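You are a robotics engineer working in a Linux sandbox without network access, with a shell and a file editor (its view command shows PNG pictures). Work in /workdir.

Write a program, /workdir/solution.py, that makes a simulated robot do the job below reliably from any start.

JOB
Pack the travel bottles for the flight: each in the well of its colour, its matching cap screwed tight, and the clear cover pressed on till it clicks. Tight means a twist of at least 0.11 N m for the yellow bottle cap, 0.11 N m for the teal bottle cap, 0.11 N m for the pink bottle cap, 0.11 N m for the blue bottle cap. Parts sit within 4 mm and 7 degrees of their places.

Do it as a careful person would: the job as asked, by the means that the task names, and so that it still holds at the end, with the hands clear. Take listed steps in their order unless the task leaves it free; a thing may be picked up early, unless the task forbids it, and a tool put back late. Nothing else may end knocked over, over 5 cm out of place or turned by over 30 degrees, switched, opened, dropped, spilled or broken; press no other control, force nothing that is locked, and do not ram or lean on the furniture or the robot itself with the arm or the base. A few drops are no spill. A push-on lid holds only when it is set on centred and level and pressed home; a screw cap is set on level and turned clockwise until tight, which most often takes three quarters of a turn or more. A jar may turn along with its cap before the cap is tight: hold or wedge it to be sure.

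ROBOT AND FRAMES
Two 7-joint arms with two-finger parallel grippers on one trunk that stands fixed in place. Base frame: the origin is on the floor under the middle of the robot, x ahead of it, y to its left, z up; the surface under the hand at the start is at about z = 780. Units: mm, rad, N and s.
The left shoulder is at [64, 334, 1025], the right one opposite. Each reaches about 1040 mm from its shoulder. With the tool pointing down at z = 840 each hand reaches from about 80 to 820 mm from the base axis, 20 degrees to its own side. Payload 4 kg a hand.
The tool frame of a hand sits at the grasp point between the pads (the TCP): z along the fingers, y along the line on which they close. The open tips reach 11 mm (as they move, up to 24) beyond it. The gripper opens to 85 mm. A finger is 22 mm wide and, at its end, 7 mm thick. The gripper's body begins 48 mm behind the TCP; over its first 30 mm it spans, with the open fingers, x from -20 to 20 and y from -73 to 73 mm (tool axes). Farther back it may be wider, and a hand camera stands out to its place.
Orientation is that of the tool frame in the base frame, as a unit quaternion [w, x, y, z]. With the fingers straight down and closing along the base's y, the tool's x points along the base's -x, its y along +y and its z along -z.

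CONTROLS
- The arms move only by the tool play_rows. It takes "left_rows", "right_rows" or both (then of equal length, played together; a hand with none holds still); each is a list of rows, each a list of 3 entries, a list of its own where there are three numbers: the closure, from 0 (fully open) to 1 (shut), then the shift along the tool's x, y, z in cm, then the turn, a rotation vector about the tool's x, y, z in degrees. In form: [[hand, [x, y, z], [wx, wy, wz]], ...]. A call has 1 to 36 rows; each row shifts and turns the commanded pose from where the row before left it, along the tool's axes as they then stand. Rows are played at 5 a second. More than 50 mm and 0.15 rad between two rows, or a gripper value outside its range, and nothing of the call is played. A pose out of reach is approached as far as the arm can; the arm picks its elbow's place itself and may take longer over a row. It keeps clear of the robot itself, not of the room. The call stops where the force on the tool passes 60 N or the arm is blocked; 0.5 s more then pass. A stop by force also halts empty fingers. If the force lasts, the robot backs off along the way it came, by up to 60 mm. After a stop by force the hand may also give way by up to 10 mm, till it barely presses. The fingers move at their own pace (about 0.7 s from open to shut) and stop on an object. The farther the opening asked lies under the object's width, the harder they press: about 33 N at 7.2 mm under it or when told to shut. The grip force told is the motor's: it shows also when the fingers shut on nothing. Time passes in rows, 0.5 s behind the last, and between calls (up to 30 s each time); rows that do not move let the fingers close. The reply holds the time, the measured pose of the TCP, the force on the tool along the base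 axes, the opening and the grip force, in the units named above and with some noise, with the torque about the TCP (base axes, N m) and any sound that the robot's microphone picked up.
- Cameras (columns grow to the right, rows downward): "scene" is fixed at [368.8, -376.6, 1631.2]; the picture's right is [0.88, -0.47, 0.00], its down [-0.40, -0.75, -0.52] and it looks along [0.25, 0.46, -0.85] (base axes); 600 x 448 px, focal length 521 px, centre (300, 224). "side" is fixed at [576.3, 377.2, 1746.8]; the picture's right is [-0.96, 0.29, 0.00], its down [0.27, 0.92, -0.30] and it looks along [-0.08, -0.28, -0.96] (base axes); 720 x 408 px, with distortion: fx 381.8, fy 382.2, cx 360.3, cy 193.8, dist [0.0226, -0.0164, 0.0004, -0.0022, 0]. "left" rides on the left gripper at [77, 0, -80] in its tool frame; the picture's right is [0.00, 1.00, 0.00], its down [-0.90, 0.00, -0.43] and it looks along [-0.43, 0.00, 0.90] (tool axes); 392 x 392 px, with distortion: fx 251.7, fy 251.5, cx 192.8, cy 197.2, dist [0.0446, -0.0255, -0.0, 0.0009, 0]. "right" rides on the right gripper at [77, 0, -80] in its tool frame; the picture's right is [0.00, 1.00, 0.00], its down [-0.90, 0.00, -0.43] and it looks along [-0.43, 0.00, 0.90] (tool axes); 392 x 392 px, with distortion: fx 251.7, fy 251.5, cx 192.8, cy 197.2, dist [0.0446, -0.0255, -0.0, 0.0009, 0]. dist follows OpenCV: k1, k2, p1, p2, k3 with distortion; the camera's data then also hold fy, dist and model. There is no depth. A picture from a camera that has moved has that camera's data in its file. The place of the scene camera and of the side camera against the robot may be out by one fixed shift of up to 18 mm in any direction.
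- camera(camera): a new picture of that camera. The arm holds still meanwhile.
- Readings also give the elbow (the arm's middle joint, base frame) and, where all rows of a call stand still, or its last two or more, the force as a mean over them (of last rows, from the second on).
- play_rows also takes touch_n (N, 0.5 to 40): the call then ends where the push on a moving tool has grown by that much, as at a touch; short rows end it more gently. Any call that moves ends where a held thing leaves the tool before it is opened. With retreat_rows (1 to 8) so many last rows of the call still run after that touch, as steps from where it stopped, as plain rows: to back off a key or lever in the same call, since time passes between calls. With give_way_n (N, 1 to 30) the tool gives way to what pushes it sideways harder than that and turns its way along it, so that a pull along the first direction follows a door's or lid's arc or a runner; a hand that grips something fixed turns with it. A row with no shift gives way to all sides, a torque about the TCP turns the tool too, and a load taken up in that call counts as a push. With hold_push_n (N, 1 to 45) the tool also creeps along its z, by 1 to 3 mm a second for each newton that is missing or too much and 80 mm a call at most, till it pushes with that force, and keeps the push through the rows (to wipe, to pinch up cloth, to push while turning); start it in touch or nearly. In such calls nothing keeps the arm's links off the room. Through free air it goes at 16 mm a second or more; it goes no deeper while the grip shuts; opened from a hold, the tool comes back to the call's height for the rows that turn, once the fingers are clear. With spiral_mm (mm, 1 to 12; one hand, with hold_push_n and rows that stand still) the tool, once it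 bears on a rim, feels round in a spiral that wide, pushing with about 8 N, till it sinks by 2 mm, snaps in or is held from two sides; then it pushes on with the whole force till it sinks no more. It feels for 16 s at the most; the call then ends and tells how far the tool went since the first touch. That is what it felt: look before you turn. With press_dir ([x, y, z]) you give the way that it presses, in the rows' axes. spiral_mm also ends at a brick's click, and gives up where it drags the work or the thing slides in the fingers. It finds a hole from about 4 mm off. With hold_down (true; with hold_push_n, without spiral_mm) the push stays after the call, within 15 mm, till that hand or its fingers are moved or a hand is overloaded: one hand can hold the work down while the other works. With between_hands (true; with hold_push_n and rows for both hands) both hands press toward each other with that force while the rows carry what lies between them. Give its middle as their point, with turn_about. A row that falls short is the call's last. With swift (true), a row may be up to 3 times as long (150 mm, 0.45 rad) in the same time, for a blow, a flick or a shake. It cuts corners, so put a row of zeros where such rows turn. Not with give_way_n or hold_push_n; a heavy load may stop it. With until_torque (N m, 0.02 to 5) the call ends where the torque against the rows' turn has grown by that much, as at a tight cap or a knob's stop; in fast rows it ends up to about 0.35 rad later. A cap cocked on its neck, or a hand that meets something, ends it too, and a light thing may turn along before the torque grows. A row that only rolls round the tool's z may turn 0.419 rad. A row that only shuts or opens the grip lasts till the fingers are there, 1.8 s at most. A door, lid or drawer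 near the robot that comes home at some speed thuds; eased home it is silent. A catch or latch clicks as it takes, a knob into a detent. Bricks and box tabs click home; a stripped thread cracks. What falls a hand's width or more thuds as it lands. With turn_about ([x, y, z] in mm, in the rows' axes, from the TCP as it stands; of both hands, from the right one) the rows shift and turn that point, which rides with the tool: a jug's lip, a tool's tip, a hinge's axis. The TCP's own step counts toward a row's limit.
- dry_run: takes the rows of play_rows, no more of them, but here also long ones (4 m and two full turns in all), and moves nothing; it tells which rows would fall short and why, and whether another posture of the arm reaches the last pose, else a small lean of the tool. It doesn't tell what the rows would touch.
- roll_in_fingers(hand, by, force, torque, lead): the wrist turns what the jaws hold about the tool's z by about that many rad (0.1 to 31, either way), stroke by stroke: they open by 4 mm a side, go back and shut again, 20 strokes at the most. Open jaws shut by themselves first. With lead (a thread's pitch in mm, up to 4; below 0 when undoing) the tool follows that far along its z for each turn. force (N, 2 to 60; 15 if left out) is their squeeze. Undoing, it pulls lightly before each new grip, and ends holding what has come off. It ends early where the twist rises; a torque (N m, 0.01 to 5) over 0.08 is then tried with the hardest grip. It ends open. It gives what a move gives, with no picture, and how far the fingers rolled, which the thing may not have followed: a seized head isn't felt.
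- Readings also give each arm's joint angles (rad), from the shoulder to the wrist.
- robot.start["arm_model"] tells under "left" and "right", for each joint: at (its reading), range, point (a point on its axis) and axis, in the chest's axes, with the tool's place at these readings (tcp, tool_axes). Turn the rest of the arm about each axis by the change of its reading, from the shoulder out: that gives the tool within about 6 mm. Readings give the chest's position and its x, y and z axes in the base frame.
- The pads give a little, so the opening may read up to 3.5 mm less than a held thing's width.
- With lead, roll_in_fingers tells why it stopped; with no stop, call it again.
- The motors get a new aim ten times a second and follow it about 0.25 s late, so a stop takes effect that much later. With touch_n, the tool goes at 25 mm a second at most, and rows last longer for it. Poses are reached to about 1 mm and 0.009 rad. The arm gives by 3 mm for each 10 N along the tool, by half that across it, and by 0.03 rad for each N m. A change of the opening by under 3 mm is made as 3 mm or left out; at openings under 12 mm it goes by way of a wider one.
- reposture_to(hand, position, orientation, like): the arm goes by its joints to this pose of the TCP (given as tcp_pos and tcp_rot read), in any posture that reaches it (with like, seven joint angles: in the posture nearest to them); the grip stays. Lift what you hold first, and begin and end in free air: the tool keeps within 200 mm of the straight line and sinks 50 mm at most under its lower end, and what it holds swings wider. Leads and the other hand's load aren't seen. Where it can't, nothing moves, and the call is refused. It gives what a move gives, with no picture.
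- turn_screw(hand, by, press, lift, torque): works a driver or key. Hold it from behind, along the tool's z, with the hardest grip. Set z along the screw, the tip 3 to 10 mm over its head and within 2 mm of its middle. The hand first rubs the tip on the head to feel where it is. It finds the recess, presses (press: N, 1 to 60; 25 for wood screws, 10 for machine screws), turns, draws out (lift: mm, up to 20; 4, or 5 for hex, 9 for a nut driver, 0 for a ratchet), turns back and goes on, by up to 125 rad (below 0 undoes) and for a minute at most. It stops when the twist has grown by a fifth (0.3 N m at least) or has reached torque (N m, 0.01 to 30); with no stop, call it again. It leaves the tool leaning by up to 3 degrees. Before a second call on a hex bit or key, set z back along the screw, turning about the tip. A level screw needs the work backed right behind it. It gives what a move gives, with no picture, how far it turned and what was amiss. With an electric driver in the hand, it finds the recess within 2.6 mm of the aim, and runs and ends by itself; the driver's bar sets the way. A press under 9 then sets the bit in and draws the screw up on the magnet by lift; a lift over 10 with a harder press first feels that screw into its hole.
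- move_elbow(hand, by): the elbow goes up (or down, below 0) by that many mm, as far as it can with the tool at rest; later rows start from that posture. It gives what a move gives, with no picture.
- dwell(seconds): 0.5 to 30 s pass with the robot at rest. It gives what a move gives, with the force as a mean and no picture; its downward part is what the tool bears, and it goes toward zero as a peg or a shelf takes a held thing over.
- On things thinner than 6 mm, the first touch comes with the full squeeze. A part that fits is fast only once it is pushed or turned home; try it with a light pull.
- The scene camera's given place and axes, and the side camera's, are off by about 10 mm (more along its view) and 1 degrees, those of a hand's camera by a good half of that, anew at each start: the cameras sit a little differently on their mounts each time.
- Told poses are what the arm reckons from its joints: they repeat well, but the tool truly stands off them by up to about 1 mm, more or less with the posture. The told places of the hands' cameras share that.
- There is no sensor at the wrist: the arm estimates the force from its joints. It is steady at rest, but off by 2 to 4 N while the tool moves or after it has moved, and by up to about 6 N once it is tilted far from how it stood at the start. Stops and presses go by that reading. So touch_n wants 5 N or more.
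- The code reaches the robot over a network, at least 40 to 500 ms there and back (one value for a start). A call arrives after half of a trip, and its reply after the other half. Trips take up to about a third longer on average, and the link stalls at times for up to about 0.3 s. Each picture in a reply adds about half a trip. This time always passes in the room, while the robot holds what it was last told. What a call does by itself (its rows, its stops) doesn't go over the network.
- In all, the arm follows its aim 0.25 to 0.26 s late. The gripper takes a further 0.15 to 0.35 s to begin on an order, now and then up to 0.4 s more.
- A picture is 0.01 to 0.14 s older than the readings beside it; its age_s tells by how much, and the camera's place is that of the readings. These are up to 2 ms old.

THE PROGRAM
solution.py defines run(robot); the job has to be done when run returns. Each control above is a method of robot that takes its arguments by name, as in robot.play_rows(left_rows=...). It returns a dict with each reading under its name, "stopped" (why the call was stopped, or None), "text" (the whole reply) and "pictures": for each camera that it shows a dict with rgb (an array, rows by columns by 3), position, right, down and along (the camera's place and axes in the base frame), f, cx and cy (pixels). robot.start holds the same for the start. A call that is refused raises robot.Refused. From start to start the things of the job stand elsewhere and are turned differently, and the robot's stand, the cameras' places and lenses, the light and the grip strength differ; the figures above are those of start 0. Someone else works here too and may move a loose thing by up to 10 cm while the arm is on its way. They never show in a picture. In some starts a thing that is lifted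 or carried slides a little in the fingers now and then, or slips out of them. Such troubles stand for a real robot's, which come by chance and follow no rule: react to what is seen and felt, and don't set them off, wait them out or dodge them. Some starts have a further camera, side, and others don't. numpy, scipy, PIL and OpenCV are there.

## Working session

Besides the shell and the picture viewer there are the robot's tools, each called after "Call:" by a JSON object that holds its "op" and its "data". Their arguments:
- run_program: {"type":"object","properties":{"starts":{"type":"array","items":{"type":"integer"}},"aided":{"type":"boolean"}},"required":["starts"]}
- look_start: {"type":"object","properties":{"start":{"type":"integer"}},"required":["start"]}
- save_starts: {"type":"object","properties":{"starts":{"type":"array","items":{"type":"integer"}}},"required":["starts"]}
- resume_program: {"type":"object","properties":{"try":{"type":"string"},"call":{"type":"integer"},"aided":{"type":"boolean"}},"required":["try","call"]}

Start 0 reads:
t: 0.0
left_tcp_pos: [482.7, 348.3, 1042.8]
left_tcp_rot: [0.001, 0.0, 1.0, 0.0]
left_ft_force: [0.0, 0.0, 0.0]
left_wrist_torque: [0.0, 0.0, 0.0]
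left_opening: 85.2
left_grasp_force: 0.1
left_joint angles: [0.756, 0.459, 1.225, 1.559, -0.435, 1.429, -2.644]
left_elbow: [206.0, 205.1, 1399.0]
right_tcp_pos: [367.3, -82.3, 1140.1]
right_tcp_rot: [0.0, 0.0, 1.0, 0.001]
right_ft_force: [0.0, 0.0, 0.0]
right_wrist_torque: [0.0, 0.0, 0.0]
right_opening: 85.2
right_grasp_force: 0.0
right_joint angles: [0.632, 0.194, -0.054, 1.34, 0.009, 1.607, 2.456]
right_elbow: [128.0, -286.9, 1438.0]
chest position: [0.1, 0.0, 1024.8]
chest axes: [[1.0, 0.0, 0.0], [0.0, 1.0, 0.0], [0.0, 0.0, 1.0]]
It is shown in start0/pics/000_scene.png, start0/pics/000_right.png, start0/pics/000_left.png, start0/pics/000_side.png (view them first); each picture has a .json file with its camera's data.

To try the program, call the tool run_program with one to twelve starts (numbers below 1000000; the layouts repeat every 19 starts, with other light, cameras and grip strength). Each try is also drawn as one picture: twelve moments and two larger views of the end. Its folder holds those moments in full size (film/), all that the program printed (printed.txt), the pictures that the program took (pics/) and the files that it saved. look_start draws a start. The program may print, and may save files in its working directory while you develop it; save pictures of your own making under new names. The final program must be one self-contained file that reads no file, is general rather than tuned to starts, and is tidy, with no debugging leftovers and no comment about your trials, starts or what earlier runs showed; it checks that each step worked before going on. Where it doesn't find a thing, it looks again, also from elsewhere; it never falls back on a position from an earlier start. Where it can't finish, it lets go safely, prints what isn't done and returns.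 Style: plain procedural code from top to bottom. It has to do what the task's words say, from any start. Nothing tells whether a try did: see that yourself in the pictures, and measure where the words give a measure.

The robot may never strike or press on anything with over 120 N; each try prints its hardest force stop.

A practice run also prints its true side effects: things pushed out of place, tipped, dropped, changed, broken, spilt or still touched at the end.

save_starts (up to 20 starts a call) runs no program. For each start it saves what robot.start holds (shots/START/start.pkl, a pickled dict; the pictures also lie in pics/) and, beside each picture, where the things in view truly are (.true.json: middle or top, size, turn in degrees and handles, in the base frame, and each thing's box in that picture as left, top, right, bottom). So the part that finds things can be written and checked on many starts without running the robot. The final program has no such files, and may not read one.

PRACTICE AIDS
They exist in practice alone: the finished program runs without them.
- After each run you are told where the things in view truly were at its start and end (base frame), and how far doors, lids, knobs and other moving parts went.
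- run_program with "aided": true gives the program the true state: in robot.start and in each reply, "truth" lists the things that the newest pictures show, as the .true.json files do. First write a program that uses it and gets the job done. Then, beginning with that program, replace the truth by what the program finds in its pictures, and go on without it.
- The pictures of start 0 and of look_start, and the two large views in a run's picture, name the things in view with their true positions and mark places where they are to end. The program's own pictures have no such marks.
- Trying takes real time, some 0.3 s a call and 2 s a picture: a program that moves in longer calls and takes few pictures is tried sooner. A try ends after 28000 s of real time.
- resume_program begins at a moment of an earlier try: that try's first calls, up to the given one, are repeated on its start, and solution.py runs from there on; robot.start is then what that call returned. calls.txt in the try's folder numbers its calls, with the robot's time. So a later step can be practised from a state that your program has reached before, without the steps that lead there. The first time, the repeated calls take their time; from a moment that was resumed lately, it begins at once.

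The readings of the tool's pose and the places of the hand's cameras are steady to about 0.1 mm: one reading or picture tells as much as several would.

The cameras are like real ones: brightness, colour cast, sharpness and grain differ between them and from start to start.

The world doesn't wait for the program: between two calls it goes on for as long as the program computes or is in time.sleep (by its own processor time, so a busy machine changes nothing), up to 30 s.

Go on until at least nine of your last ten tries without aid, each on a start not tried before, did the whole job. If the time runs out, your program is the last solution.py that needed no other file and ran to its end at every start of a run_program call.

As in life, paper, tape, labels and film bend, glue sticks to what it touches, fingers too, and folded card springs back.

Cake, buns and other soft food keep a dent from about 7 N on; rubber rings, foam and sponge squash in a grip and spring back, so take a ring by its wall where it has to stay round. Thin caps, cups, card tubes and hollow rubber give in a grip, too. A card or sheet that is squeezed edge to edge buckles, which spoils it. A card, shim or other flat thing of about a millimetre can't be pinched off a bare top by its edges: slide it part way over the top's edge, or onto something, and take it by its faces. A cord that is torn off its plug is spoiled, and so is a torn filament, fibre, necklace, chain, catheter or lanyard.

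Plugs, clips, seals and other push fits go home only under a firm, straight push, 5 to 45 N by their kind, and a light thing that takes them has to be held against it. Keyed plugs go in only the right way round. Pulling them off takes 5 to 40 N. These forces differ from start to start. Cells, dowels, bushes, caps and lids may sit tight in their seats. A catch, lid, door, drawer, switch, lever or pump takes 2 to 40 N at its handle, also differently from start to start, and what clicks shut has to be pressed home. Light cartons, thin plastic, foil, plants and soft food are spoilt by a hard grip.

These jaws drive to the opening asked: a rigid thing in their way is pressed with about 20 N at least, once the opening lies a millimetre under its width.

```bash
cd /workdir; ls -laR . | head -60; cat start0/pics/*.json; nproc; python3 -c "import sys,cv2,numpy,scipy;print(sys.version,cv2.__version__,numpy.__version__,scipy.__version__)"
```

```text
.:
total 16
drwxr-xr-x  4 agent agent 4096 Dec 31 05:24 .
drwxr-xr-x 22 root  root  4096 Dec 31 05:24 ..
drwxr-xr-x  2 agent agent 4096 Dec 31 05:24 pics
drwxr-xr-x  3 agent agent 4096 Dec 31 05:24 start0

./pics:
total 8
drwxr-xr-x 2 agent agent 4096 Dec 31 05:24 .
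drwxr-xr-x 4 agent agent 4096 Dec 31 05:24 ..

./start0:
total 12
drwxr-xr-x 3 agent agent 4096 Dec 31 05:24 .
drwxr-xr-x 4 agent agent 4096 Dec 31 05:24 ..
drwxr-xr-x 2 agent agent 4096 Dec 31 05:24 pics

./start0/pics:
total 1204
drwxr-xr-x 2 agent agent   4096 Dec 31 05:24 .
drwxr-xr-x 3 agent agent   4096 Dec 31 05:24 ..
-rw-r--r-- 1 agent agent    269 Jan  1  1970 000_left.json
-rw-r--r-- 1 agent agent 223024 Jan  1  1970 000_left.png
-rw-r--r-- 1 agent agent    269 Jan  1  1970 000_right.json
-rw-r--r-- 1 agent agent 187608 Jan  1  1970 000_right.png
-rw-r--r-- 1 agent agent    196 Jan  1  1970 000_scene.json
-rw-r--r-- 1 agent agent 377849 Jan  1  1970 000_scene.png
-rw-r--r-- 1 agent agent    274 Jan  1  1970 000_side.json
-rw-r--r-- 1 agent agent 410600 Jan  1  1970 000_side.png
{"position": [405.5, 348.4, 1123.1], "right": [-0.0009, 1.0, -0.0002], "down": [0.9016, 0.001, 0.4327], "along": [0.4327, 0.0002, -0.9016], "f": 251.7, "cx": 192.8, "cy": 197.2, "fy": 251.5, "dist": [0.0446, -0.0255, -0.0, 0.0009, 0], "model": "radial", "age_s": 0.039}{"position": [291.5, -82.0, 1219.1], "right": [0.0004, 1.0, 0.0013], "down": [0.9021, -0.0009, 0.4315], "along": [0.4315, 0.0009, -0.9021], "f": 251.7, "cx": 192.8, "cy": 197.2, "fy": 251.5, "dist": [0.0446, -0.0255, -0.0, 0.0009, 0], "model": "radial", "age_s": 0.045}{"position": [368.8, -376.6, 1631.2], "right": [0.8808, -0.4736, 0.0], "down": [-0.4038, -0.751, -0.5225], "along": [0.2474, 0.4602, -0.8526], "f": 521.2, "cx": 300.0, "cy": 224.0, "age_s": 0.053}{"position": [576.3, 377.2, 1746.8], "right": [-0.9582, 0.2861, 0.0], "down": [0.2733, 0.9152, -0.296], "along": [-0.0847, -0.2836, -0.9552], "f": 381.8, "cx": 360.3, "cy": 193.8, "fy": 382.2, "dist": [0.0226, -0.0164, 0.0004, -0.0022, 0], "model": "radial", "age_s":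 0.048}2
3.13.15 (main, Aug  5 2026, 12:25:43) [GCC 15.3.0] 4.12.0 2.3.5 1.16.1
```

View /workdir/start0/pics/000_scene.png

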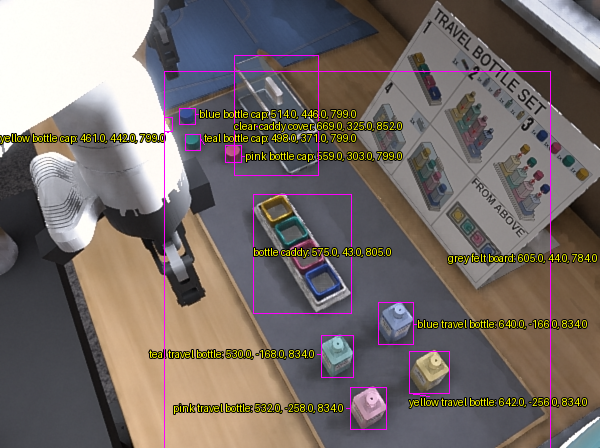

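View /workdir/start0/pics/000_right.png

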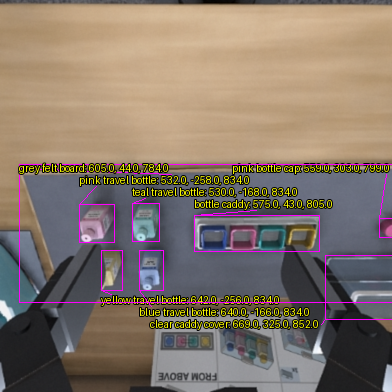

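View /workdir/start0/pics/000_left.png

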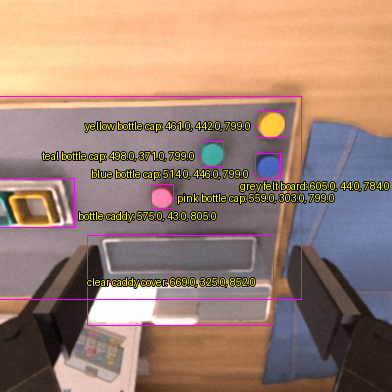

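View /workdir/start0/pics/000_side.png

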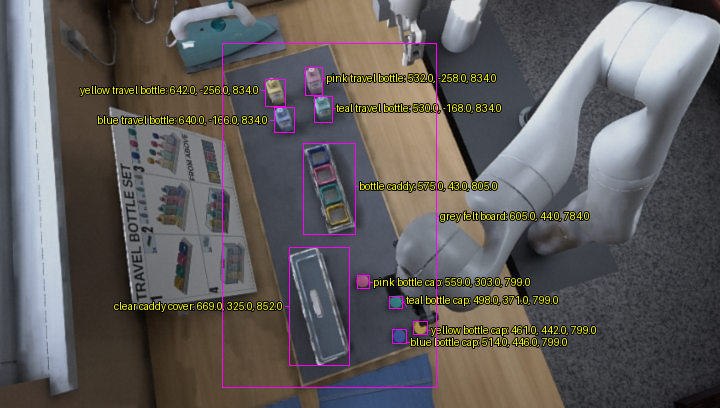

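Call:
{"op": "save_starts", "data": {"starts": [0,1,2,3,4,5,6,7,8,9,10,11,12,13,14,15,16,17,18]}}

```text
shots/0: start.pkl, pics/000_scene.true.json, pics/000_right.true.json, pics/000_left.true.json, pics/000_side.true.json
shots/1: start.pkl, pics/000_scene.true.json, pics/000_right.true.json, pics/000_left.true.json, pics/000_side.true.json
shots/2: start.pkl, pics/000_scene.true.json, pics/000_right.true.json, pics/000_left.true.json, pics/000_side.true.json
shots/3: start.pkl, pics/000_scene.true.json, pics/000_right.true.json, pics/000_left.true.json, pics/000_side.true.json
shots/4: start.pkl, pics/000_scene.true.json, pics/000_right.true.json, pics/000_left.true.json, pics/000_side.true.json
shots/5: start.pkl, pics/000_scene.true.json, pics/000_right.true.json, pics/000_left.true.json, pics/000_side.true.json
shots/6: start.pkl, pics/000_scene.true.json, pics/000_right.true.json, pics/000_left.true.json, pics/000_side.true.json
shots/7: start.pkl, pics/000_scene.true.json, pics/000_right.true.json, pics/000_left.true.json, pics/000_side.true.json
shots/8: start.pkl, pics/000_scene.true.json, pics/000_right.true.json, pics/000_left.true.json, pics/000_side.true.json
shots/9: start.pkl, pics/000_scene.true.json, pics/000_right.true.json, pics/000_left.true.json, pics/000_side.true.json
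shots/10: start.pkl, pics/000_scene.true.json, pics/000_right.true.json, pics/000_left.true.json, pics/000_side.true.json
shots/11: start.pkl, pics/000_scene.true.json, pics/000_right.true.json, pics/000_left.true.json, pics/000_side.true.json
shots/12: start.pkl, pics/000_scene.true.json, pics/000_right.true.json, pics/000_left.true.json, pics/000_side.true.json
shots/13: start.pkl, pics/000_scene.true.json, pics/000_right.true.json, pics/000_left.true.json, pics/000_side.true.json
shots/14: start.pkl, pics/000_scene.true.json, pics/000_right.true.json, pics/000_left.true.json, pics/000_side.true.json
shots/15: start.pkl, pics/000_scene.true.json, pics/000_right.true.json, pics/000_left.true.json, pics/000_side.true.json
shots/16: start.pkl, pics/000_scene.true.json, pics/000_right.true.json, pics/000_left.true.json, pics/000_side.true.json
shots/17: start.pkl, pics/000_scene.true.json, pics/000_right.true.json, pics/000_left.true.json, pics/000_side.true.json
shots/18: start.pkl, pics/000_scene.true.json, pics/000_right.true.json, pics/000_left.true.json, pics/000_side.true.json
```

```bash
cd /workdir; ls shots/0/pics; cat shots/0/pics/000_side.true.json; echo; python3 -c "
import pickle
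s=pickle.load(open('shots/0/start.pkl','rb'))
for k,v in s.items():
    if k=='pictures':
        for c,p in v.items(): print(c,{a:(b if a!='rgb' else b.shape) for a,b in p.items()})
    else: print(k,':',v)
"
```

```text
000_left.json
000_left.png
000_left.true.json
000_right.json
000_right.png
000_right.true.json
000_scene.json
000_scene.png
000_scene.true.json
000_side.json
000_side.png
000_side.true.json
{"time_s": 0.0, "things": [{"name": "bottle caddy", "centre": [575.0, 43.0, 805.0], "size": [244.0, 70.0, 32.0], "yaw": -89.0, "tilt": 0, "foot_top_z": [789.0, 821.0], "box": [303, 143, 355, 234]}, {"name": "yellow travel bottle", "centre": [642.0, -256.0, 834.0], "size": [36.0, 36.0, 90.0], "yaw": -89.0, "tilt": 0, "foot_top_z": [789.0, 879.0], "box": [265, 79, 285, 106]}, {"name": "teal travel bottle", "centre": [530.0, -168.0, 834.0], "size": [36.0, 36.0, 90.0], "yaw": -89.0, "tilt": 0, "foot_top_z": [789.0, 879.0], "box": [314, 96, 332, 122]}, {"name": "pink travel bottle", "centre": [532.0, -258.0, 834.0], "size": [36.0, 36.0, 90.0], "yaw": -89.0, "tilt": 0, "foot_top_z": [789.0, 879.0], "box": [305, 67, 322, 95]}, {"name": "blue travel bottle", "centre": [640.0, -166.0, 834.0], "size": [36.0, 36.0, 90.0], "yaw": -89.0, "tilt": 0, "foot_top_z": [789.0, 879.0], "box": [274, 107, 294, 132]}, {"name": "yellow bottle cap", "centre": [461.0, 442.0, 799.0], "size": [29.0, 29.0, 20.0], "yaw": -10.0, "tilt": 0, "foot_top_z": [789.0, 809.0], "box": [413, 321, 427, 334]}, {"name": "teal bottle cap", "centre": [498.0, 371.0, 799.0], "size": [29.0, 29.0, 20.0], "yaw": -89.0, "tilt": 0, "foot_top_z": [789.0, 809.0], "box": [389, 296, 402, 308]}, {"name": "pink bottle cap", "centre": [559.0, 303.0, 799.0], "size": [29.0, 29.0, 20.0], "yaw": -89.0, "tilt": 0, "foot_top_z": [789.0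, 809.0], "box": [357, 275, 369, 288]}, {"name": "blue bottle cap", "centre": [514.0, 446.0, 799.0], "size": [29.0, 29.0, 20.0], "yaw": -132.0, "tilt": 0, "foot_top_z": [789.0, 809.0], "box": [392, 329, 406, 343]}, {"name": "clear caddy cover", "centre": [669.0, 325.0, 852.0], "size": [240.0, 68.0, 127.0], "yaw": -89.0, "tilt": 0, "foot_top_z": [789.0, 916.0], "box": [289, 247, 349, 365]}, {"name": "grey felt board", "centre": [605.0, 44.0, 784.0], "size": [880.0, 330.0, 9.0], "yaw": -89.0, "tilt": 0, "foot_top_z": [780.0, 789.0], "box": [222, 43, 436, 387]}]}
stopped : None
text : t: 0.0
left_tcp_pos: [482.7, 348.3, 1042.8]
left_tcp_rot: [0.001, 0.0, 1.0, 0.0]
left_ft_force: [0.0, 0.0, 0.0]
left_wrist_torque: [0.0, 0.0, 0.0]
left_opening: 85.2
left_grasp_force: 0.1
left_joint angles: [0.756, 0.459, 1.225, 1.559, -0.435, 1.429, -2.644]
left_elbow: [206.0, 205.1, 1399.0]
right_tcp_pos: [367.3, -82.3, 1140.1]
right_tcp_rot: [0.0, 0.0, 1.0, 0.001]
right_ft_force: [0.0, 0.0, 0.0]
right_wrist_torque: [0.0, 0.0, 0.0]
right_opening: 85.2
right_grasp_force: 0.0
right_joint angles: [0.632, 0.194, -0.054, 1.34, 0.009, 1.607, 2.456]
right_elbow: [128.0, -286.9, 1438.0]
chest position: [0.1, 0.0, 1024.8]
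chest axes: [[1.0, 0.0, 0.0], [0.0, 1.0, 0.0], [0.0, 0.0, 1.0]]
t : 0.0
left_tcp_pos : [482.7, 348.3, 1042.8]
left_tcp_rot : [0.001, 0.0, 1.0, 0.0]
left_ft_force : [0.0, 0.0, 0.0]
left_wrist_torque : [0.0, 0.0, 0.0]
left_opening : 85.2
left_grasp_force : 0.1
left_joint angles : [0.756, 0.459, 1.225, 1.559, -0.435, 1.429, -2.644]
left_elbow : [206.0, 205.1, 1399.0]
right_tcp_pos : [367.3, -82.3, 1140.1]
right_tcp_rot : [0.0, 0.0, 1.0, 0.001]
right_ft_force : [0.0, 0.0, 0.0]
right_wrist_torque : [0.0, 0.0, 0.0]
right_opening : 85.2
right_grasp_force : 0.0
right_joint angles : [0.632, 0.194, -0.054, 1.34, 0.009, 1.607, 2.456]
right_elbow : [128.0, -286.9, 1438.0]
chest position : [0.1, 0.0, 1024.8]
chest axes : [[1.0, 0.0, 0.0], [0.0, 1.0, 0.0], [0.0, 0.0, 1.0]]
scene {'position': array([ 368.8, -376.6, 1631.2]), 'right': array([ 0.8808, -0.4736,  0.    ]), 'down': array([-0.4038, -0.751 , -0.5225]), 'along': array([ 0.2474,  0.4602, -0.8526]), 'f': 521.2, 'cx': 300.0, 'cy': 224.0, 'age_s': 0.053, 'rgb': (448, 600, 3)}
right {'position': array([ 291.5,  -82. , 1219.1]), 'right': array([4.0e-04, 1.0e+00, 1.3e-03]), 'down': array([ 9.021e-01, -9.000e-04,  4.315e-01]), 'along': array([ 4.315e-01,  9.000e-04, -9.021e-01]), 'f': 251.7, 'cx': 192.8, 'cy': 197.2, 'fy': 251.5, 'dist': array([ 0.0446, -0.0255, -0.    ,  0.0009,  0.    ]), 'model': 'radial', 'age_s': 0.045, 'rgb': (392, 392, 3)}
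left {'position': array([ 405.5,  348.4, 1123.1]), 'right': array([-9.e-04,  1.e+00, -2.e-04]), 'down': array([0.9016, 0.001 , 0.4327]), 'along': array([ 4.327e-01,  2.000e-04, -9.016e-01]), 'f': 251.7, 'cx': 192.8, 'cy': 197.2, 'fy': 251.5, 'dist': array([ 0.0446, -0.0255, -0.    ,  0.0009,  0.    ]), 'model': 'radial', 'age_s': 0.039, 'rgb': (392, 392, 3)}
side {'position': array([ 576.3,  377.2, 1746.8]), 'right': array([-0.9582,  0.2861,  0.    ]), 'down': array([ 0.2733,  0.9152, -0.296 ]), 'along': array([-0.0847, -0.2836, -0.9552]), 'f': 381.8, 'cx': 360.3, 'cy': 193.8, 'fy': 382.2, 'dist': array([ 0.0226, -0.0164,  0.0004, -0.0022,  0.    ]), 'model': 'radial', 'age_s': 0.048, 'rgb': (408, 720, 3)}
arm_model : {'left': {'at': [0.7552, 0.45955, 1.22435, 1.55945, -0.43546, 1.42873, -2.64452], 'range': [[-3.05433, 3.05433], [-2.19911, 2.19911], [-3.05433, 3.05433], [0.03491, 2.53073], [-3.05433, 3.05433], [-2.04204, 2.04204], [-3.05433, 3.05433]], 'point': [[60.0, 330.0, -128.4], [63.7, 333.9, 0.0], [136.0, 274.6, 188.6], [206.4, 205.4, 374.4], [390.1, 298.6, 342.5], [482.4, 348.6, 327.6], [482.6, 348.4, 160.2]], 'axis': [[0.0, 0.0, -1.0], [0.6855, 0.7281, 0.0], [0.323, -0.3041, 0.8962], [-0.381, 0.8251, 0.4172], [0.8699, 0.4728, -0.1404], [-0.4775, 0.8786, -0.0004], [0.0012, 0.0002, -1.0]], 'slides': [False, False, False, False, False, False, False], 'tcp': [482.8, 348.5, 18.1], 'tool_axes': [[-1.0, -0.0007, -0.0012], [-0.0007, 1.0, 0.0002], [0.0012, 0.0002, -1.0]]}, 'right': {'at': [0.63163, 0.19391, -0.05463, 1.33989, 0.00925, 1.60675, 2.45585], 'range': [[-3.05433, 3.05433], [-2.19911, 2.19911], [-3.05433, 3.05433], [0.03491, 2.53073], [-3.05433, 3.05433], [-2.04204, 2.04204], [-3.05433, 3.05433]], 'point': [[60.0, -330.0, -128.4], [63.2, -334.3, 0.0], [99.7, -315.5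, 206.4], [128.3, -286.7, 412.9], [285.6, -150.0, 420.8], [367.5, -82.9, 424.7], [367.4, -82.4, 257.2]], 'axis': [[0.0, 0.0, 1.0], [-0.5905, 0.807, 0.0], [-0.1555, -0.1138, -0.9813], [-0.6329, 0.7742, 0.0105], [-0.7739, -0.6322, -0.0372], [-0.6327, 0.7744, 0.0014], [-0.0001, -0.0019, 1.0]], 'slides': [False, False, False, False, False, False, False], 'tcp': [367.4, -82.1, 115.2], 'tool_axes': [[-1.0, 0.0007, -0.0001], [0.0007, 1.0, 0.0019], [0.0001, 0.0019, -1.0]]}}
```

```bash
cd /workdir; python3 -c "
import pickle,json,glob
for i in range(19):
    s=pickle.load(open(f'shots/{i}/start.pkl','rb'))
    T={}
    for f in glob.glob(f'shots/{i}/pics/*.true.json'):
        d=json.load(open(f))
        for t in (d if isinstance(d,list) else d['things']): T[t['name']]=t
    print('==',i,list(s['pictures']),s['left_tcp_pos'],s['right_tcp_pos'],s['chest position'])
    for n in sorted(T): print('  ',{k:v for k,v in T[n].items() if k!='box'})
" | cut -c1-200 | head -80
```

```text
== 0 ['scene', 'right', 'left', 'side'] [482.7, 348.3, 1042.8] [367.3, -82.3, 1140.1] [0.1, 0.0, 1024.8]
   {'name': 'blue bottle cap', 'centre': [514.0, 446.0, 799.0], 'size': [29.0, 29.0, 20.0], 'yaw': -132.0, 'tilt': 0, 'foot_top_z': [789.0, 809.0]}
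   {'name': 'blue travel bottle', 'centre': [640.0, -166.0, 834.0], 'size': [36.0, 36.0, 90.0], 'yaw': -89.0, 'tilt': 0, 'foot_top_z': [789.0, 879.0]}
   {'name': 'bottle caddy', 'centre': [575.0, 43.0, 805.0], 'size': [244.0, 70.0, 32.0], 'yaw': -89.0, 'tilt': 0, 'foot_top_z': [789.0, 821.0]}
   {'name': 'clear caddy cover', 'centre': [669.0, 325.0, 852.0], 'size': [240.0, 68.0, 127.0], 'yaw': -89.0, 'tilt': 0, 'foot_top_z': [789.0, 916.0]}
   {'name': 'grey felt board', 'centre': [605.0, 44.0, 784.0], 'size': [880.0, 330.0, 9.0], 'yaw': -89.0, 'tilt': 0, 'foot_top_z': [780.0, 789.0]}
   {'name': 'pink bottle cap', 'centre': [559.0, 303.0, 799.0], 'size': [29.0, 29.0, 20.0], 'yaw': -89.0, 'tilt': 0, 'foot_top_z': [789.0, 809.0]}
   {'name': 'pink travel bottle', 'centre': [532.0, -258.0, 834.0], 'size': [36.0, 36.0, 90.0], 'yaw': -89.0, 'tilt': 0, 'foot_top_z': [789.0, 879.0]}
   {'name': 'teal bottle cap', 'centre': [498.0, 371.0, 799.0], 'size': [29.0, 29.0, 20.0], 'yaw': -89.0, 'tilt': 0, 'foot_top_z': [789.0, 809.0]}
   {'name': 'teal travel bottle', 'centre': [530.0, -168.0, 834.0], 'size': [36.0, 36.0, 90.0], 'yaw': -89.0, 'tilt': 0, 'foot_top_z': [789.0, 879.0]}
   {'name': 'yellow bottle cap', 'centre': [461.0, 442.0, 799.0], 'size': [29.0, 29.0, 20.0], 'yaw': -10.0, 'tilt': 0, 'foot_top_z': [789.0, 809.0]}
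   {'name': 'yellow travel bottle', 'centre': [642.0, -256.0, 834.0], 'size': [36.0, 36.0, 90.0], 'yaw': -89.0, 'tilt': 0, 'foot_top_z': [789.0, 879.0]}
== 1 ['scene', 'right', 'left', 'side'] [373.6, 44.0, 1139.3] [449.1, -436.6, 1125.4] [0.2, -0.1, 1024.8]
   {'name': 'blue bottle cap', 'centre': [500.0, -124.0, 795.0], 'size': [29.0, 29.0, 20.0], 'yaw': -166.0, 'tilt': 26, 'foot_top_z': [779.0, 812.0]}
   {'name': 'blue travel bottle', 'centre': [438.0, -446.0, 798.0], 'size': [36.0, 36.0, 90.0], 'yaw': 108.0, 'tilt': 90, 'foot_top_z': [780.0, 816.0]}
   {'name': 'bottle caddy', 'centre': [645.0, -160.0, 805.0], 'size': [244.0, 70.0, 32.0], 'yaw': -90.0, 'tilt': 0, 'foot_top_z': [789.0, 821.0]}
   {'name': 'clear caddy cover', 'centre': [745.0, 120.0, 852.0], 'size': [240.0, 68.0, 127.0], 'yaw': -90.0, 'tilt': 0, 'foot_top_z': [789.0, 916.0]}
   {'name': 'pink bottle cap', 'centre': [635.0, 100.0, 799.0], 'size': [29.0, 29.0, 20.0], 'yaw': -90.0, 'tilt': 0, 'foot_top_z': [789.0, 809.0]}
   {'name': 'pink travel bottle', 'centre': [595.0, -460.0, 834.0], 'size': [36.0, 36.0, 90.0], 'yaw': -90.0, 'tilt': 0, 'foot_top_z': [789.0, 879.0]}
   {'name': 'teal bottle cap', 'centre': [535.0, 250.0, 799.0], 'size': [29.0, 29.0, 20.0], 'yaw': -33.0, 'tilt': 0, 'foot_top_z': [789.0, 809.0]}
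   {'name': 'teal travel bottle', 'centre': [595.0, -370.0, 834.0], 'size': [36.0, 36.0, 90.0], 'yaw': -90.0, 'tilt': 0, 'foot_top_z': [789.0, 879.0]}
   {'name': 'yellow bottle cap', 'centre': [500.0, 77.0, 795.0], 'size': [29.0, 29.0, 20.0], 'yaw': -94.0, 'tilt': 27, 'foot_top_z': [779.0, 811.0]}
   {'name': 'yellow travel bottle', 'centre': [705.0, -460.0, 834.0], 'size': [36.0, 36.0, 90.0], 'yaw': -90.0, 'tilt': 0, 'foot_top_z': [789.0, 879.0]}
== 2 ['scene', 'right', 'left', 'side'] [426.2, 172.2, 1137.4] [484.4, -247.1, 1036.8] [0.1, 0.0, 1024.9]
   {'name': 'blue bottle cap', 'centre': [446.0, 106.0, 794.0], 'size': [29.0, 29.0, 20.0], 'yaw': 177.0, 'tilt': 20, 'foot_top_z': [780.0, 809.0]}
   {'name': 'blue travel bottle', 'centre': [655.0, -220.0, 834.0], 'size': [36.0, 36.0, 90.0], 'yaw': -90.0, 'tilt': 0, 'foot_top_z': [789.0, 879.0]}
   {'name': 'bottle caddy', 'centre': [595.0, -10.0, 805.0], 'size': [244.0, 70.0, 32.0], 'yaw': -90.0, 'tilt': 0, 'foot_top_z': [789.0, 821.0]}
   {'name': 'clear caddy cover', 'centre': [695.0, 270.0, 852.0], 'size': [240.0, 68.0, 127.0], 'yaw': -90.0, 'tilt': 0, 'foot_top_z': [789.0, 916.0]}
   {'name': 'grey felt board', 'centre': [625.0, -10.0, 784.0], 'size': [880.0, 330.0, 9.0], 'yaw': -90.0, 'tilt': 0, 'foot_top_z': [780.0, 789.0]}
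   {'name': 'iron', 'centre': [730.0, -535.0, 862.0], 'size': [280.0, 115.0, 151.0], 'yaw': 0.0, 'tilt': 0, 'foot_top_z': [786.0, 937.0], 'handles': [[740.0, -535.0, 915.0]]}
   {'name': 'iron heat dial', 'centre': [745.0, -535.0, 865.0], 'handles': [[745.0, -535.0, 866.0]], 'moves': 'turns', 'axis': [0.0, 0.0, -1.0], 'pivot': [745.0, -535.0, 860.0], 'now': 0.0, 'shut_open
   {'name': 'pink bottle cap', 'centre': [561.0, 395.0, 799.0], 'size': [29.0, 29.0, 20.0], 'yaw': 55.0, 'tilt': 0, 'foot_top_z': [789.0, 809.0]}
   {'name': 'pink travel bottle', 'centre': [545.0, -310.0, 834.0], 'size': [36.0, 36.0, 90.0], 'yaw': -90.0, 'tilt': 0, 'foot_top_z': [789.0, 879.0]}
   {'name': 'teal bottle cap', 'centre': [447.0, 378.0, 795.0], 'size': [29.0, 29.0, 20.0], 'yaw': 137.0, 'tilt': 22, 'foot_top_z': [778.0, 811.0]}
   {'name': 'teal travel bottle', 'centre': [545.0, -220.0, 834.0], 'size': [36.0, 36.0, 90.0], 'yaw': -90.0, 'tilt': 0, 'foot_top_z': [789.0, 879.0]}
   {'name': 'yellow bottle cap', 'centre': [504.0, 392.0, 799.0], 'size': [29.0, 29.0, 20.0], 'yaw': 157.0, 'tilt': 0, 'foot_top_z': [789.0, 809.0]}
   {'name': 'yellow travel bottle', 'centre': [655.0, -310.0, 834.0], 'size': [36.0, 36.0, 90.0], 'yaw': -90.0, 'tilt': 0, 'foot_top_z': [789.0, 879.0]}
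== 3 ['scene', 'right', 'left', 'side'] [445.9, 112.8, 1045.0] [462.2, -287.3, 1091.8] [-0.1, -0.2, 1024.8]
   {'name': 'blue bottle cap', 'centre': [547.0, 211.0, 795.0], 'size': [29.0, 29.0, 20.0], 'yaw': -89.0, 'tilt': 22, 'foot_top_z': [780.0, 809.0]}
   {'name': 'blue travel bottle', 'centre': [755.0, -320.0, 834.0], 'size': [36.0, 36.0, 90.0], 'yaw': -90.0, 'tilt': 0, 'foot_top_z': [789.0, 879.0]}
   {'name': 'bottle caddy', 'centre': [695.0, -110.0, 805.0], 'size': [244.0, 70.0, 32.0], 'yaw': -90.0, 'tilt': 0, 'foot_top_z': [789.0, 821.0]}
   {'name': 'clear caddy cover', 'centre': [795.0, 170.0, 852.0], 'size': [240.0, 68.0, 127.0], 'yaw': -90.0, 'tilt': 0, 'foot_top_z': [789.0, 916.0]}
   {'name': 'grey felt board', 'centre': [725.0, -110.0, 784.0], 'size': [880.0, 330.0, 9.0], 'yaw': -90.0, 'tilt': 0, 'foot_top_z': [780.0, 789.0]}
   {'name': 'pink bottle cap', 'centre': [597.0, 309.0, 799.0], 'size': [29.0, 29.0, 20.0], 'yaw': 112.0, 'tilt': 0, 'foot_top_z': [789.0, 809.0]}
   {'name': 'pink travel bottle', 'centre': [492.0, -379.0, 798.0], 'size': [36.0, 36.0, 90.0], 'yaw': -20.0, 'tilt': 90, 'foot_top_z': [780.0, 816.0]}
   {'name': 'teal bottle cap', 'centre': [625.0, 220.0, 799.0], 'size': [29.0, 29.0, 20.0], 'yaw': -90.0, 'tilt': 0, 'foot_top_z': [789.0, 809.0]}
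   {'name': 'teal travel bottle', 'centre': [645.0, -320.0, 834.0], 'size': [36.0, 36.0, 90.0], 'yaw': -90.0, 'tilt': 0, 'foot_top_z': [789.0, 879.0]}
   {'name': 'yellow bottle cap', 'centre': [550.0, 141.0, 795.0], 'size': [29.0, 29.0, 20.0], 'yaw': 179.0, 'tilt': 26, 'foot_top_z': [780.0, 811.0]}
   {'name': 'yellow travel bottle', 'centre': [755.0, -410.0, 834.0], 'size': [36.0, 36.0, 90.0], 'yaw': -90.0, 'tilt': 0, 'foot_top_z': [789.0, 879.0]}
== 4 ['scene', 'right', 'left', 'side'] [416.8, 194.6, 1109.4] [442.7, -123.4, 1059.5] [0.1, 0.1, 1024.9]
   {'name': 'blue bottle cap', 'centre': [531.0, 413.0, 799.0], 'size': [29.0, 29.0, 20.0], 'yaw': -138.0, 'tilt': 0, 'foot_top_z': [789.0, 809.0]}
   {'name': 'blue travel bottle', 'centre': [657.0, -213.0, 834.0], 'size': [36.0, 36.0, 90.0], 'yaw': -92.0, 'tilt': 0, 'foot_top_z': [789.0, 879.0]}
   {'name': 'bottle caddy', 'centre': [605.0, -1.0, 805.0], 'size': [244.0, 70.0, 32.0], 'yaw': -92.0, 'tilt': 0, 'foot_top_z': [789.0, 821.0]}
   {'name': 'clear caddy cover', 'centre': [716.0, 275.0, 852.0], 'size': [240.0, 68.0, 127.0], 'yaw': -92.0, 'tilt': 0, 'foot_top_z': [789.0, 916.0]}
   {'name': 'grey felt board', 'centre': [635.0, -2.0, 784.0], 'size': [880.0, 330.0, 9.0], 'yaw': -92.0, 'tilt': 0, 'foot_top_z': [780.0, 789.0]}
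   {'name': 'pink bottle cap', 'centre': [606.0, 260.0, 799.0], 'size': [29.0, 29.0, 20.0], 'yaw': -92.0, 'tilt': 0, 'foot_top_z': [789.0, 809.0]}
   {'name': 'pink travel bottle', 'centre': [543.0, -298.0, 834.0], 'size': [36.0, 36.0, 90.0], 'yaw': -92.0, 'tilt': 0, 'foot_top_z': [789.0, 879.0]}
   {'name': 'teal bottle cap', 'centre': [549.0, 332.0, 799.0], 'size': [29.0, 29.0, 20.0], 'yaw': -92.0, 'tilt': 0, 'foot_top_z': [789.0, 809.0]}
   {'name': 'teal travel bottle', 'centre': [547.0, -208.0, 834.0], 'size': [36.0, 36.0, 90.0], 'yaw': -92.0, 'tilt': 0, 'foot_top_z': [789.0, 879.0]}
   {'name': 'yellow bottle cap', 'centre': [583.0, 413.0, 799.0], 'size': [29.0, 29.0, 20.0], 'yaw': 84.0, 'tilt': 0, 'foot_top_z': [789.0, 809.0]}
   {'name': 'yellow travel bottle', 'centre': [653.0, -303.0, 834.0], 'size': [36.0, 36.0, 90.0], 'yaw': -92.0, 'tilt': 0, 'foot_top_z': [789.0, 879.0]}
== 5 ['scene', 'right', 'left', 'side'] [443.0, 122.5, 1114.8] [439.0, -320.8, 1057.1] [-0.0, -0.0, 1024.7]
   {'name': 'blue bottle cap', 'centre': [565.0, 100.0, 799.0], 'size': [29.0, 29.0, 20.0], 'yaw': -90.0, 'tilt': 0, 'foot_top_z': [789.0, 809.0]}
   {'name': 'blue travel bottle', 'centre': [705.0, -370.0, 834.0], 'size': [36.0, 36.0, 90.0], 'yaw': -90.0, 'tilt': 0, 'foot_top_z': [789.0, 879.0]}
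   {'name': 'bottle caddy', 'centre': [645.0, -160.0, 805.0], 'size': [244.0, 70.0, 32.0], 'yaw': -90.0, 'tilt': 0, 'foot_top_z': [789.0, 821.0]}
   {'name': 'clear caddy cover', 'centre': [745.0, 120.0, 852.0], 'size': [240.0, 68.0, 127.0], 'yaw': -90.0, 'tilt': 0, 'foot_top_z': [789.0, 916.0]}
   {'name': 'grey felt board', 'centre': [675.0, -160.0, 784.0], 'size': [880.0, 330.0, 9.0], 'yaw': -90.0, 'tilt': 0, 'foot_top_z': [780.0, 789.0]}
   {'name': 'pink bottle cap', 'centre': [498.0, 97.0, 795.0], 'size': [29.0, 29.0, 20.0], 'yaw': 62.0, 'tilt': 23, 'foot_top_z': [778.0, 812.0]}
   {'name': 'pink travel bottle', 'centre': [595.0, -460.0, 834.0], 'size': [36.0, 36.0, 90.0], 'yaw': -90.0, 'tilt': 0, 'foot_top_z': [789.0, 879.0]}
   {'name': 'teal bottle cap', 'centre': [501.0, 211.0, 796.0], 'size': [29.0, 29.0, 20.0], 'yaw': -90.0, 'tilt': 29, 'foot_top_z': [780.0, 812.0]}
   {'name': 'teal travel bottle', 'centre': [439.0, -385.0, 798.0], 'size': [36.0, 36.0, 90.0], 'yaw': -161.0, 'tilt': 90, 'foot_top_z': [780.0, 816.0]}
   {'name': 'yellow bottle cap', 'centre': [498.0, -112.0, 795.0], 'size': [29.0, 29.0, 20.0], 'yaw': -169.0, 'tilt': 24, 'foot_top_z': [779.0, 811.0]}
   {'name': 'yellow travel bottle', 'centre': [436.0, -454.0, 798.0], 'size': [36.0, 36.0, 90.0], 'yaw': 9.0, 'tilt': 90, 'foot_top_z': [780.0, 816.0]}
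== 6 ['scene', 'right', 'left', 'side'] [455.0, 67.1, 1085.9] [439.1, -320.3, 1089.8] [-0.0, -0.2, 1024.8]
   {'name': 'blue bottle cap', 'centre': [615.0, 100.0, 799.0], 'size': [29.0, 29.0, 20.0], 'yaw': -90.0, 'tilt': 0, 'foot_top_z': [789.0, 809.0]}
   {'name': 'blue travel bottle', 'centre': [755.0, -370.0, 834.0], 'size': [36.0, 36.0, 90.0], 'yaw': -90.0, 'tilt': 0, 'foot_top_z': [789.0, 879.0]}
   {'name': 'bottle caddy', 'centre': [695.0, -160.0, 805.0], 'size': [244.0, 70.0, 32.0], 'yaw': -90.0, 'tilt': 0, 'foot_top_z': [789.0, 821.0]}
   {'name': 'clear caddy cover', 'centre': [795.0, 120.0, 852.0], 'size': [240.0, 68.0, 127.0], 'yaw': -90.0, 'tilt': 0, 'foot_top_z': [789.0, 916.0]}
   {'name': 'grey felt board', 'centre': [725.0, -160.0, 784.0], 'size': [880.0, 330.0, 9.0], 'yaw': -90.0, 'tilt': 0, 'foot_top_z': [780.0, 789.0]}
   {'name': 'pink bottle cap', 'centre': [685.0, 100.0, 799.0], 'size': [29.0, 29.0, 20.0], 'yaw': -90.0, 'tilt': 0, 'foot_top_z': [789.0, 809.0]}Traceback (most recent call last):
  File "<string>", line 10, in <module>
    for n in sorted(T): print('  ',{k:v for k,v in T[n].items() if k!='box'})
                        ~~~~~^^^^^^^^^^^^^^^^^^^^^^^^^^^^^^^^^^^^^^^^^^^^^^^^
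BrokenPipeError: [Errno 32] Broken pipe
```

```bash
cd /workdir; mkdir -p dev; cat > dev/common.py <<'E'
import pickle,json,glob,numpy as np
def load(i):
    s=pickle.load(open(f'/workdir/shots/{i}/start.pkl','rb'))
    T={}
    for f in glob.glob(f'/workdir/shots/{i}/pics/*.true.json'):
        for t in json.load(open(f))['things']: T[t['name']]=t
    return s,T
def brief(T):
    o=[]
    for n in sorted(T,key=lambda n:n.split()[-1]+n):
        t=T[n]
        if 'yaw' not in t: continue
        w=n.split(); nm=w[0][0]+w[-1][:3]
        o.append(f"{nm}({t['centre'][0]:.0f},{t['centre'][1]:.0f},{t['centre'][2]:.0f} y{t['yaw']:.0f}"+(f" T{t['tilt']}" if t['tilt'] else '')+")")
    return ' '.join(o)
E
python3 -c "
import sys; sys.path.insert(0,'dev')
from common import *
sz=set()
for i in range(19):
    s,T=load(i)
    print('==',i,len(s['pictures']),brief(T))
    for n,t in T.items(): sz.add((n,tuple(t.get('size',[]))))
print(sorted(sz))
"
```

```text
== 0 4 gboa(605,44,784 y-89) bbot(640,-166,834 y-89) pbot(532,-258,834 y-89) tbot(530,-168,834 y-89) ybot(642,-256,834 y-89) bcad(575,43,805 y-89) bcap(514,446,799 y-132) pcap(559,303,799 y-89) tcap(498,371,799 y-89) ycap(461,442,799 y-10) ccov(669,325,852 y-89)
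== 1 4 bbot(438,-446,798 y108 T90) pbot(595,-460,834 y-90) tbot(595,-370,834 y-90) ybot(705,-460,834 y-90) bcad(645,-160,805 y-90) bcap(500,-124,795 y-166 T26) pcap(635,100,799 y-90) tcap(535,250,799 y-33) ycap(500,77,795 y-94 T27) ccov(745,120,852 y-90)
== 2 4 gboa(625,-10,784 y-90) bbot(655,-220,834 y-90) pbot(545,-310,834 y-90) tbot(545,-220,834 y-90) ybot(655,-310,834 y-90) bcad(595,-10,805 y-90) bcap(446,106,794 y177 T20) pcap(561,395,799 y55) tcap(447,378,795 y137 T22) ycap(504,392,799 y157) ccov(695,270,852 y-90) iiro(730,-535,862 y0)
== 3 4 gboa(725,-110,784 y-90) bbot(755,-320,834 y-90) pbot(492,-379,798 y-20 T90) tbot(645,-320,834 y-90) ybot(755,-410,834 y-90) bcad(695,-110,805 y-90) bcap(547,211,795 y-89 T22) pcap(597,309,799 y112) tcap(625,220,799 y-90) ycap(550,141,795 y179 T26) ccov(795,170,852 y-90)
== 4 4 gboa(635,-2,784 y-92) bbot(657,-213,834 y-92) pbot(543,-298,834 y-92) tbot(547,-208,834 y-92) ybot(653,-303,834 y-92) bcad(605,-1,805 y-92) bcap(531,413,799 y-138) pcap(606,260,799 y-92) tcap(549,332,799 y-92) ycap(583,413,799 y84) ccov(716,275,852 y-92)
== 5 4 gboa(675,-160,784 y-90) bbot(705,-370,834 y-90) pbot(595,-460,834 y-90) tbot(439,-385,798 y-161 T90) ybot(436,-454,798 y9 T90) bcad(645,-160,805 y-90) bcap(565,100,799 y-90) pcap(498,97,795 y62 T23) tcap(501,211,796 y-90 T29) ycap(498,-112,795 y-169 T24) ccov(745,120,852 y-90)
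== 6 4 gboa(725,-160,784 y-90) bbot(755,-370,834 y-90) pbot(645,-460,834 y-90) tbot(645,-370,834 y-90) ybot(755,-460,834 y-90) bcad(695,-160,805 y-90) bcap(615,100,799 y-90) pcap(685,100,799 y-90) tcap(673,253,799 y-4) ycap(548,62,795 y-130 T23) ccov(795,120,852 y-90)
== 7 4 gboa(675,-110,784 y-90) bbot(439,-384,798 y-158 T90) pbot(595,-410,834 y-90) tbot(595,-320,834 y-90) ybot(705,-410,834 y-90) bcad(645,-110,805 y-90) bcap(609,302,799 y2) pcap(497,250,795 y-90 T22) tcap(498,121,795 y-143 T22) ycap(500,-65,795 y99 T25) ccov(745,170,852 y-90)
== 8 4 gboa(675,-110,784 y-90) bbot(705,-320,834 y-90) pbot(595,-410,834 y-90) tbot(595,-320,834 y-90) ybot(705,-410,834 y-90) bcad(645,-110,805 y-90) bcap(525,304,799 y22) pcap(495,-134,794 y8 T20) tcap(575,220,799 y-90) ycap(575,80,799 y-90) ccov(745,170,852 y-90)
== 9 4 bbot(755,-270,834 y-90) pbot(645,-360,834 y-90) tbot(645,-270,834 y-90) ybot(755,-360,834 y-90) bcad(695,-60,805 y-90) bcap(615,200,799 y-90) pcap(567,345,799 y-59) tcap(625,270,799 y-90) ycap(550,199,795 y150 T25) ccov(795,220,852 y-90)
== 10 4 gboa(728,-153,784 y-90) bbot(756,-363,834 y-90) pbot(646,-452,834 y-90) tbot(646,-362,834 y-90) ybot(756,-453,834 y-90) bcad(698,-153,805 y-90) bcap(617,267,799 y-75) pcap(551,-11,795 y39 T23) tcap(549,75,794 y103 T20) ycap(672,246,799 y178) ccov(799,127,852 y-90)
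== 11 4 bbot(705,-220,834 y-90) pbot(595,-310,834 y-90) tbot(595,-220,834 y-90) ybot(705,-310,834 y-90) bcad(645,-10,805 y-90) bcap(568,414,799 y154) pcap(495,377,794 y104 T20) tcap(500,202,795 y82 T26) ycap(575,180,799 y-90) ccov(745,270,852 y-90)
== 12 4 gboa(725,-10,784 y-90) bbot(755,-220,834 y-90) pbot(645,-310,834 y-90) tbot(488,-296,798 y81 T90) ybot(755,-310,834 y-90) bcad(695,-10,805 y-90) bcap(664,396,799 y165) pcap(548,-9,795 y121 T23) tcap(548,372,795 y83 T23) ycap(625,180,799 y-90) ccov(795,270,852 y-90)
== 13 4 gboa(629,-53,784 y-90) bbot(659,-263,834 y-90) pbot(391,-325,798 y3 T90) tbot(393,-37,798 y4 T90) ybot(659,-353,834 y-90) bcad(599,-53,805 y-90) bcap(519,207,799 y-90) pcap(589,207,799 y-90) tcap(529,277,799 y-90) ycap(481,356,799 y-162) ccov(699,227,852 y-90)
== 14 4 bbot(740,-267,834 y-90) pbot(631,-358,834 y-90) tbot(630,-268,834 y-90) ybot(741,-357,834 y-90) bcad(679,-58,805 y-90) bcap(597,202,799 y-90) pcap(667,202,799 y-90) tcap(553,341,799 y-99) ycap(608,132,799 y-90) ccov(777,223,852 y-90)
== 15 4 gboa(625,-110,784 y-90) bbot(655,-320,834 y-90) pbot(545,-410,834 y-90) tbot(545,-320,834 y-90) ybot(655,-410,834 y-90) bcad(595,-110,805 y-90) bcap(449,129,795 y-93 T25) pcap(585,150,799 y-90) tcap(507,309,799 y-174) ycap(448,41,795 y-55 T23) ccov(695,170,852 y-90)
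== 16 4 gboa(684,-7,784 y-91) bbot(712,-218,834 y-91) pbot(601,-306,834 y-91) tbot(602,-216,834 y-91) ybot(711,-308,834 y-91) bcad(654,-7,805 y-91) bcap(577,254,799 y-91) pcap(647,253,799 y-91) tcap(658,406,799 y-23) ycap(586,184,799 y-91) ccov(757,272,852 y-91)
== 17 4 bbot(724,-312,834 y-91) pbot(613,-400,834 y-91) tbot(614,-310,834 y-91) ybot(723,-402,834 y-91) bcad(668,-101,805 y-91) bcap(647,323,799 y158) pcap(663,159,799 y-91) tcap(571,320,799 y-11) ycap(601,90,799 y-91) ccov(773,178,852 y-91)
== 18 4 gboa(725,-110,784 y-90) bbot(755,-320,834 y-90) pbot(488,-422,798 y-61 T90) tbot(645,-320,834 y-90) ybot(755,-410,834 y-90) bcad(695,-110,805 y-90) bcap(580,294,799 y59) pcap(685,150,799 y-90) tcap(625,220,799 y-90) ycap(549,36,795 y-80 T24) ccov(795,170,852 y-90)
[('blue bottle cap', (29.0, 29.0, 20.0)), ('blue travel bottle', (36.0, 36.0, 90.0)), ('bottle caddy', (244.0, 70.0, 32.0)), ('clear caddy cover', (240.0, 68.0, 127.0)), ('grey felt board', (880.0, 330.0, 9.0)), ('iron', (280.0, 115.0, 151.0)), ('iron heat dial', ()), ('left hasp', ()), ('pink bottle cap', (29.0, 29.0, 20.0)), ('pink travel bottle', (36.0, 36.0, 90.0)), ('teal bottle cap', (29.0, 29.0, 20.0)), ('teal travel bottle', (36.0, 36.0, 90.0)), ('yellow bottle cap', (29.0, 29.0, 20.0)), ('yellow travel bottle', (36.0, 36.0, 90.0))]
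```

```bash
cd /workdir; python3 -c "
import sys; sys.path.insert(0,'dev')
from common import *
import cv2
for cam,n,cols in (('scene',9,3),):
  for k,rg in enumerate((range(1,10),range(10,19))):
    ims=[cv2.resize(load(i)[0]['pictures'][cam]['rgb'],(600,448)) for i in rg]
    im=np.vstack([np.hstack(ims[j:j+3]) for j in (0,3,6)])
    cv2.imwrite(f'dev/sheet{k}.png',im[...,::-1])
"
```

```text
(no output)
```

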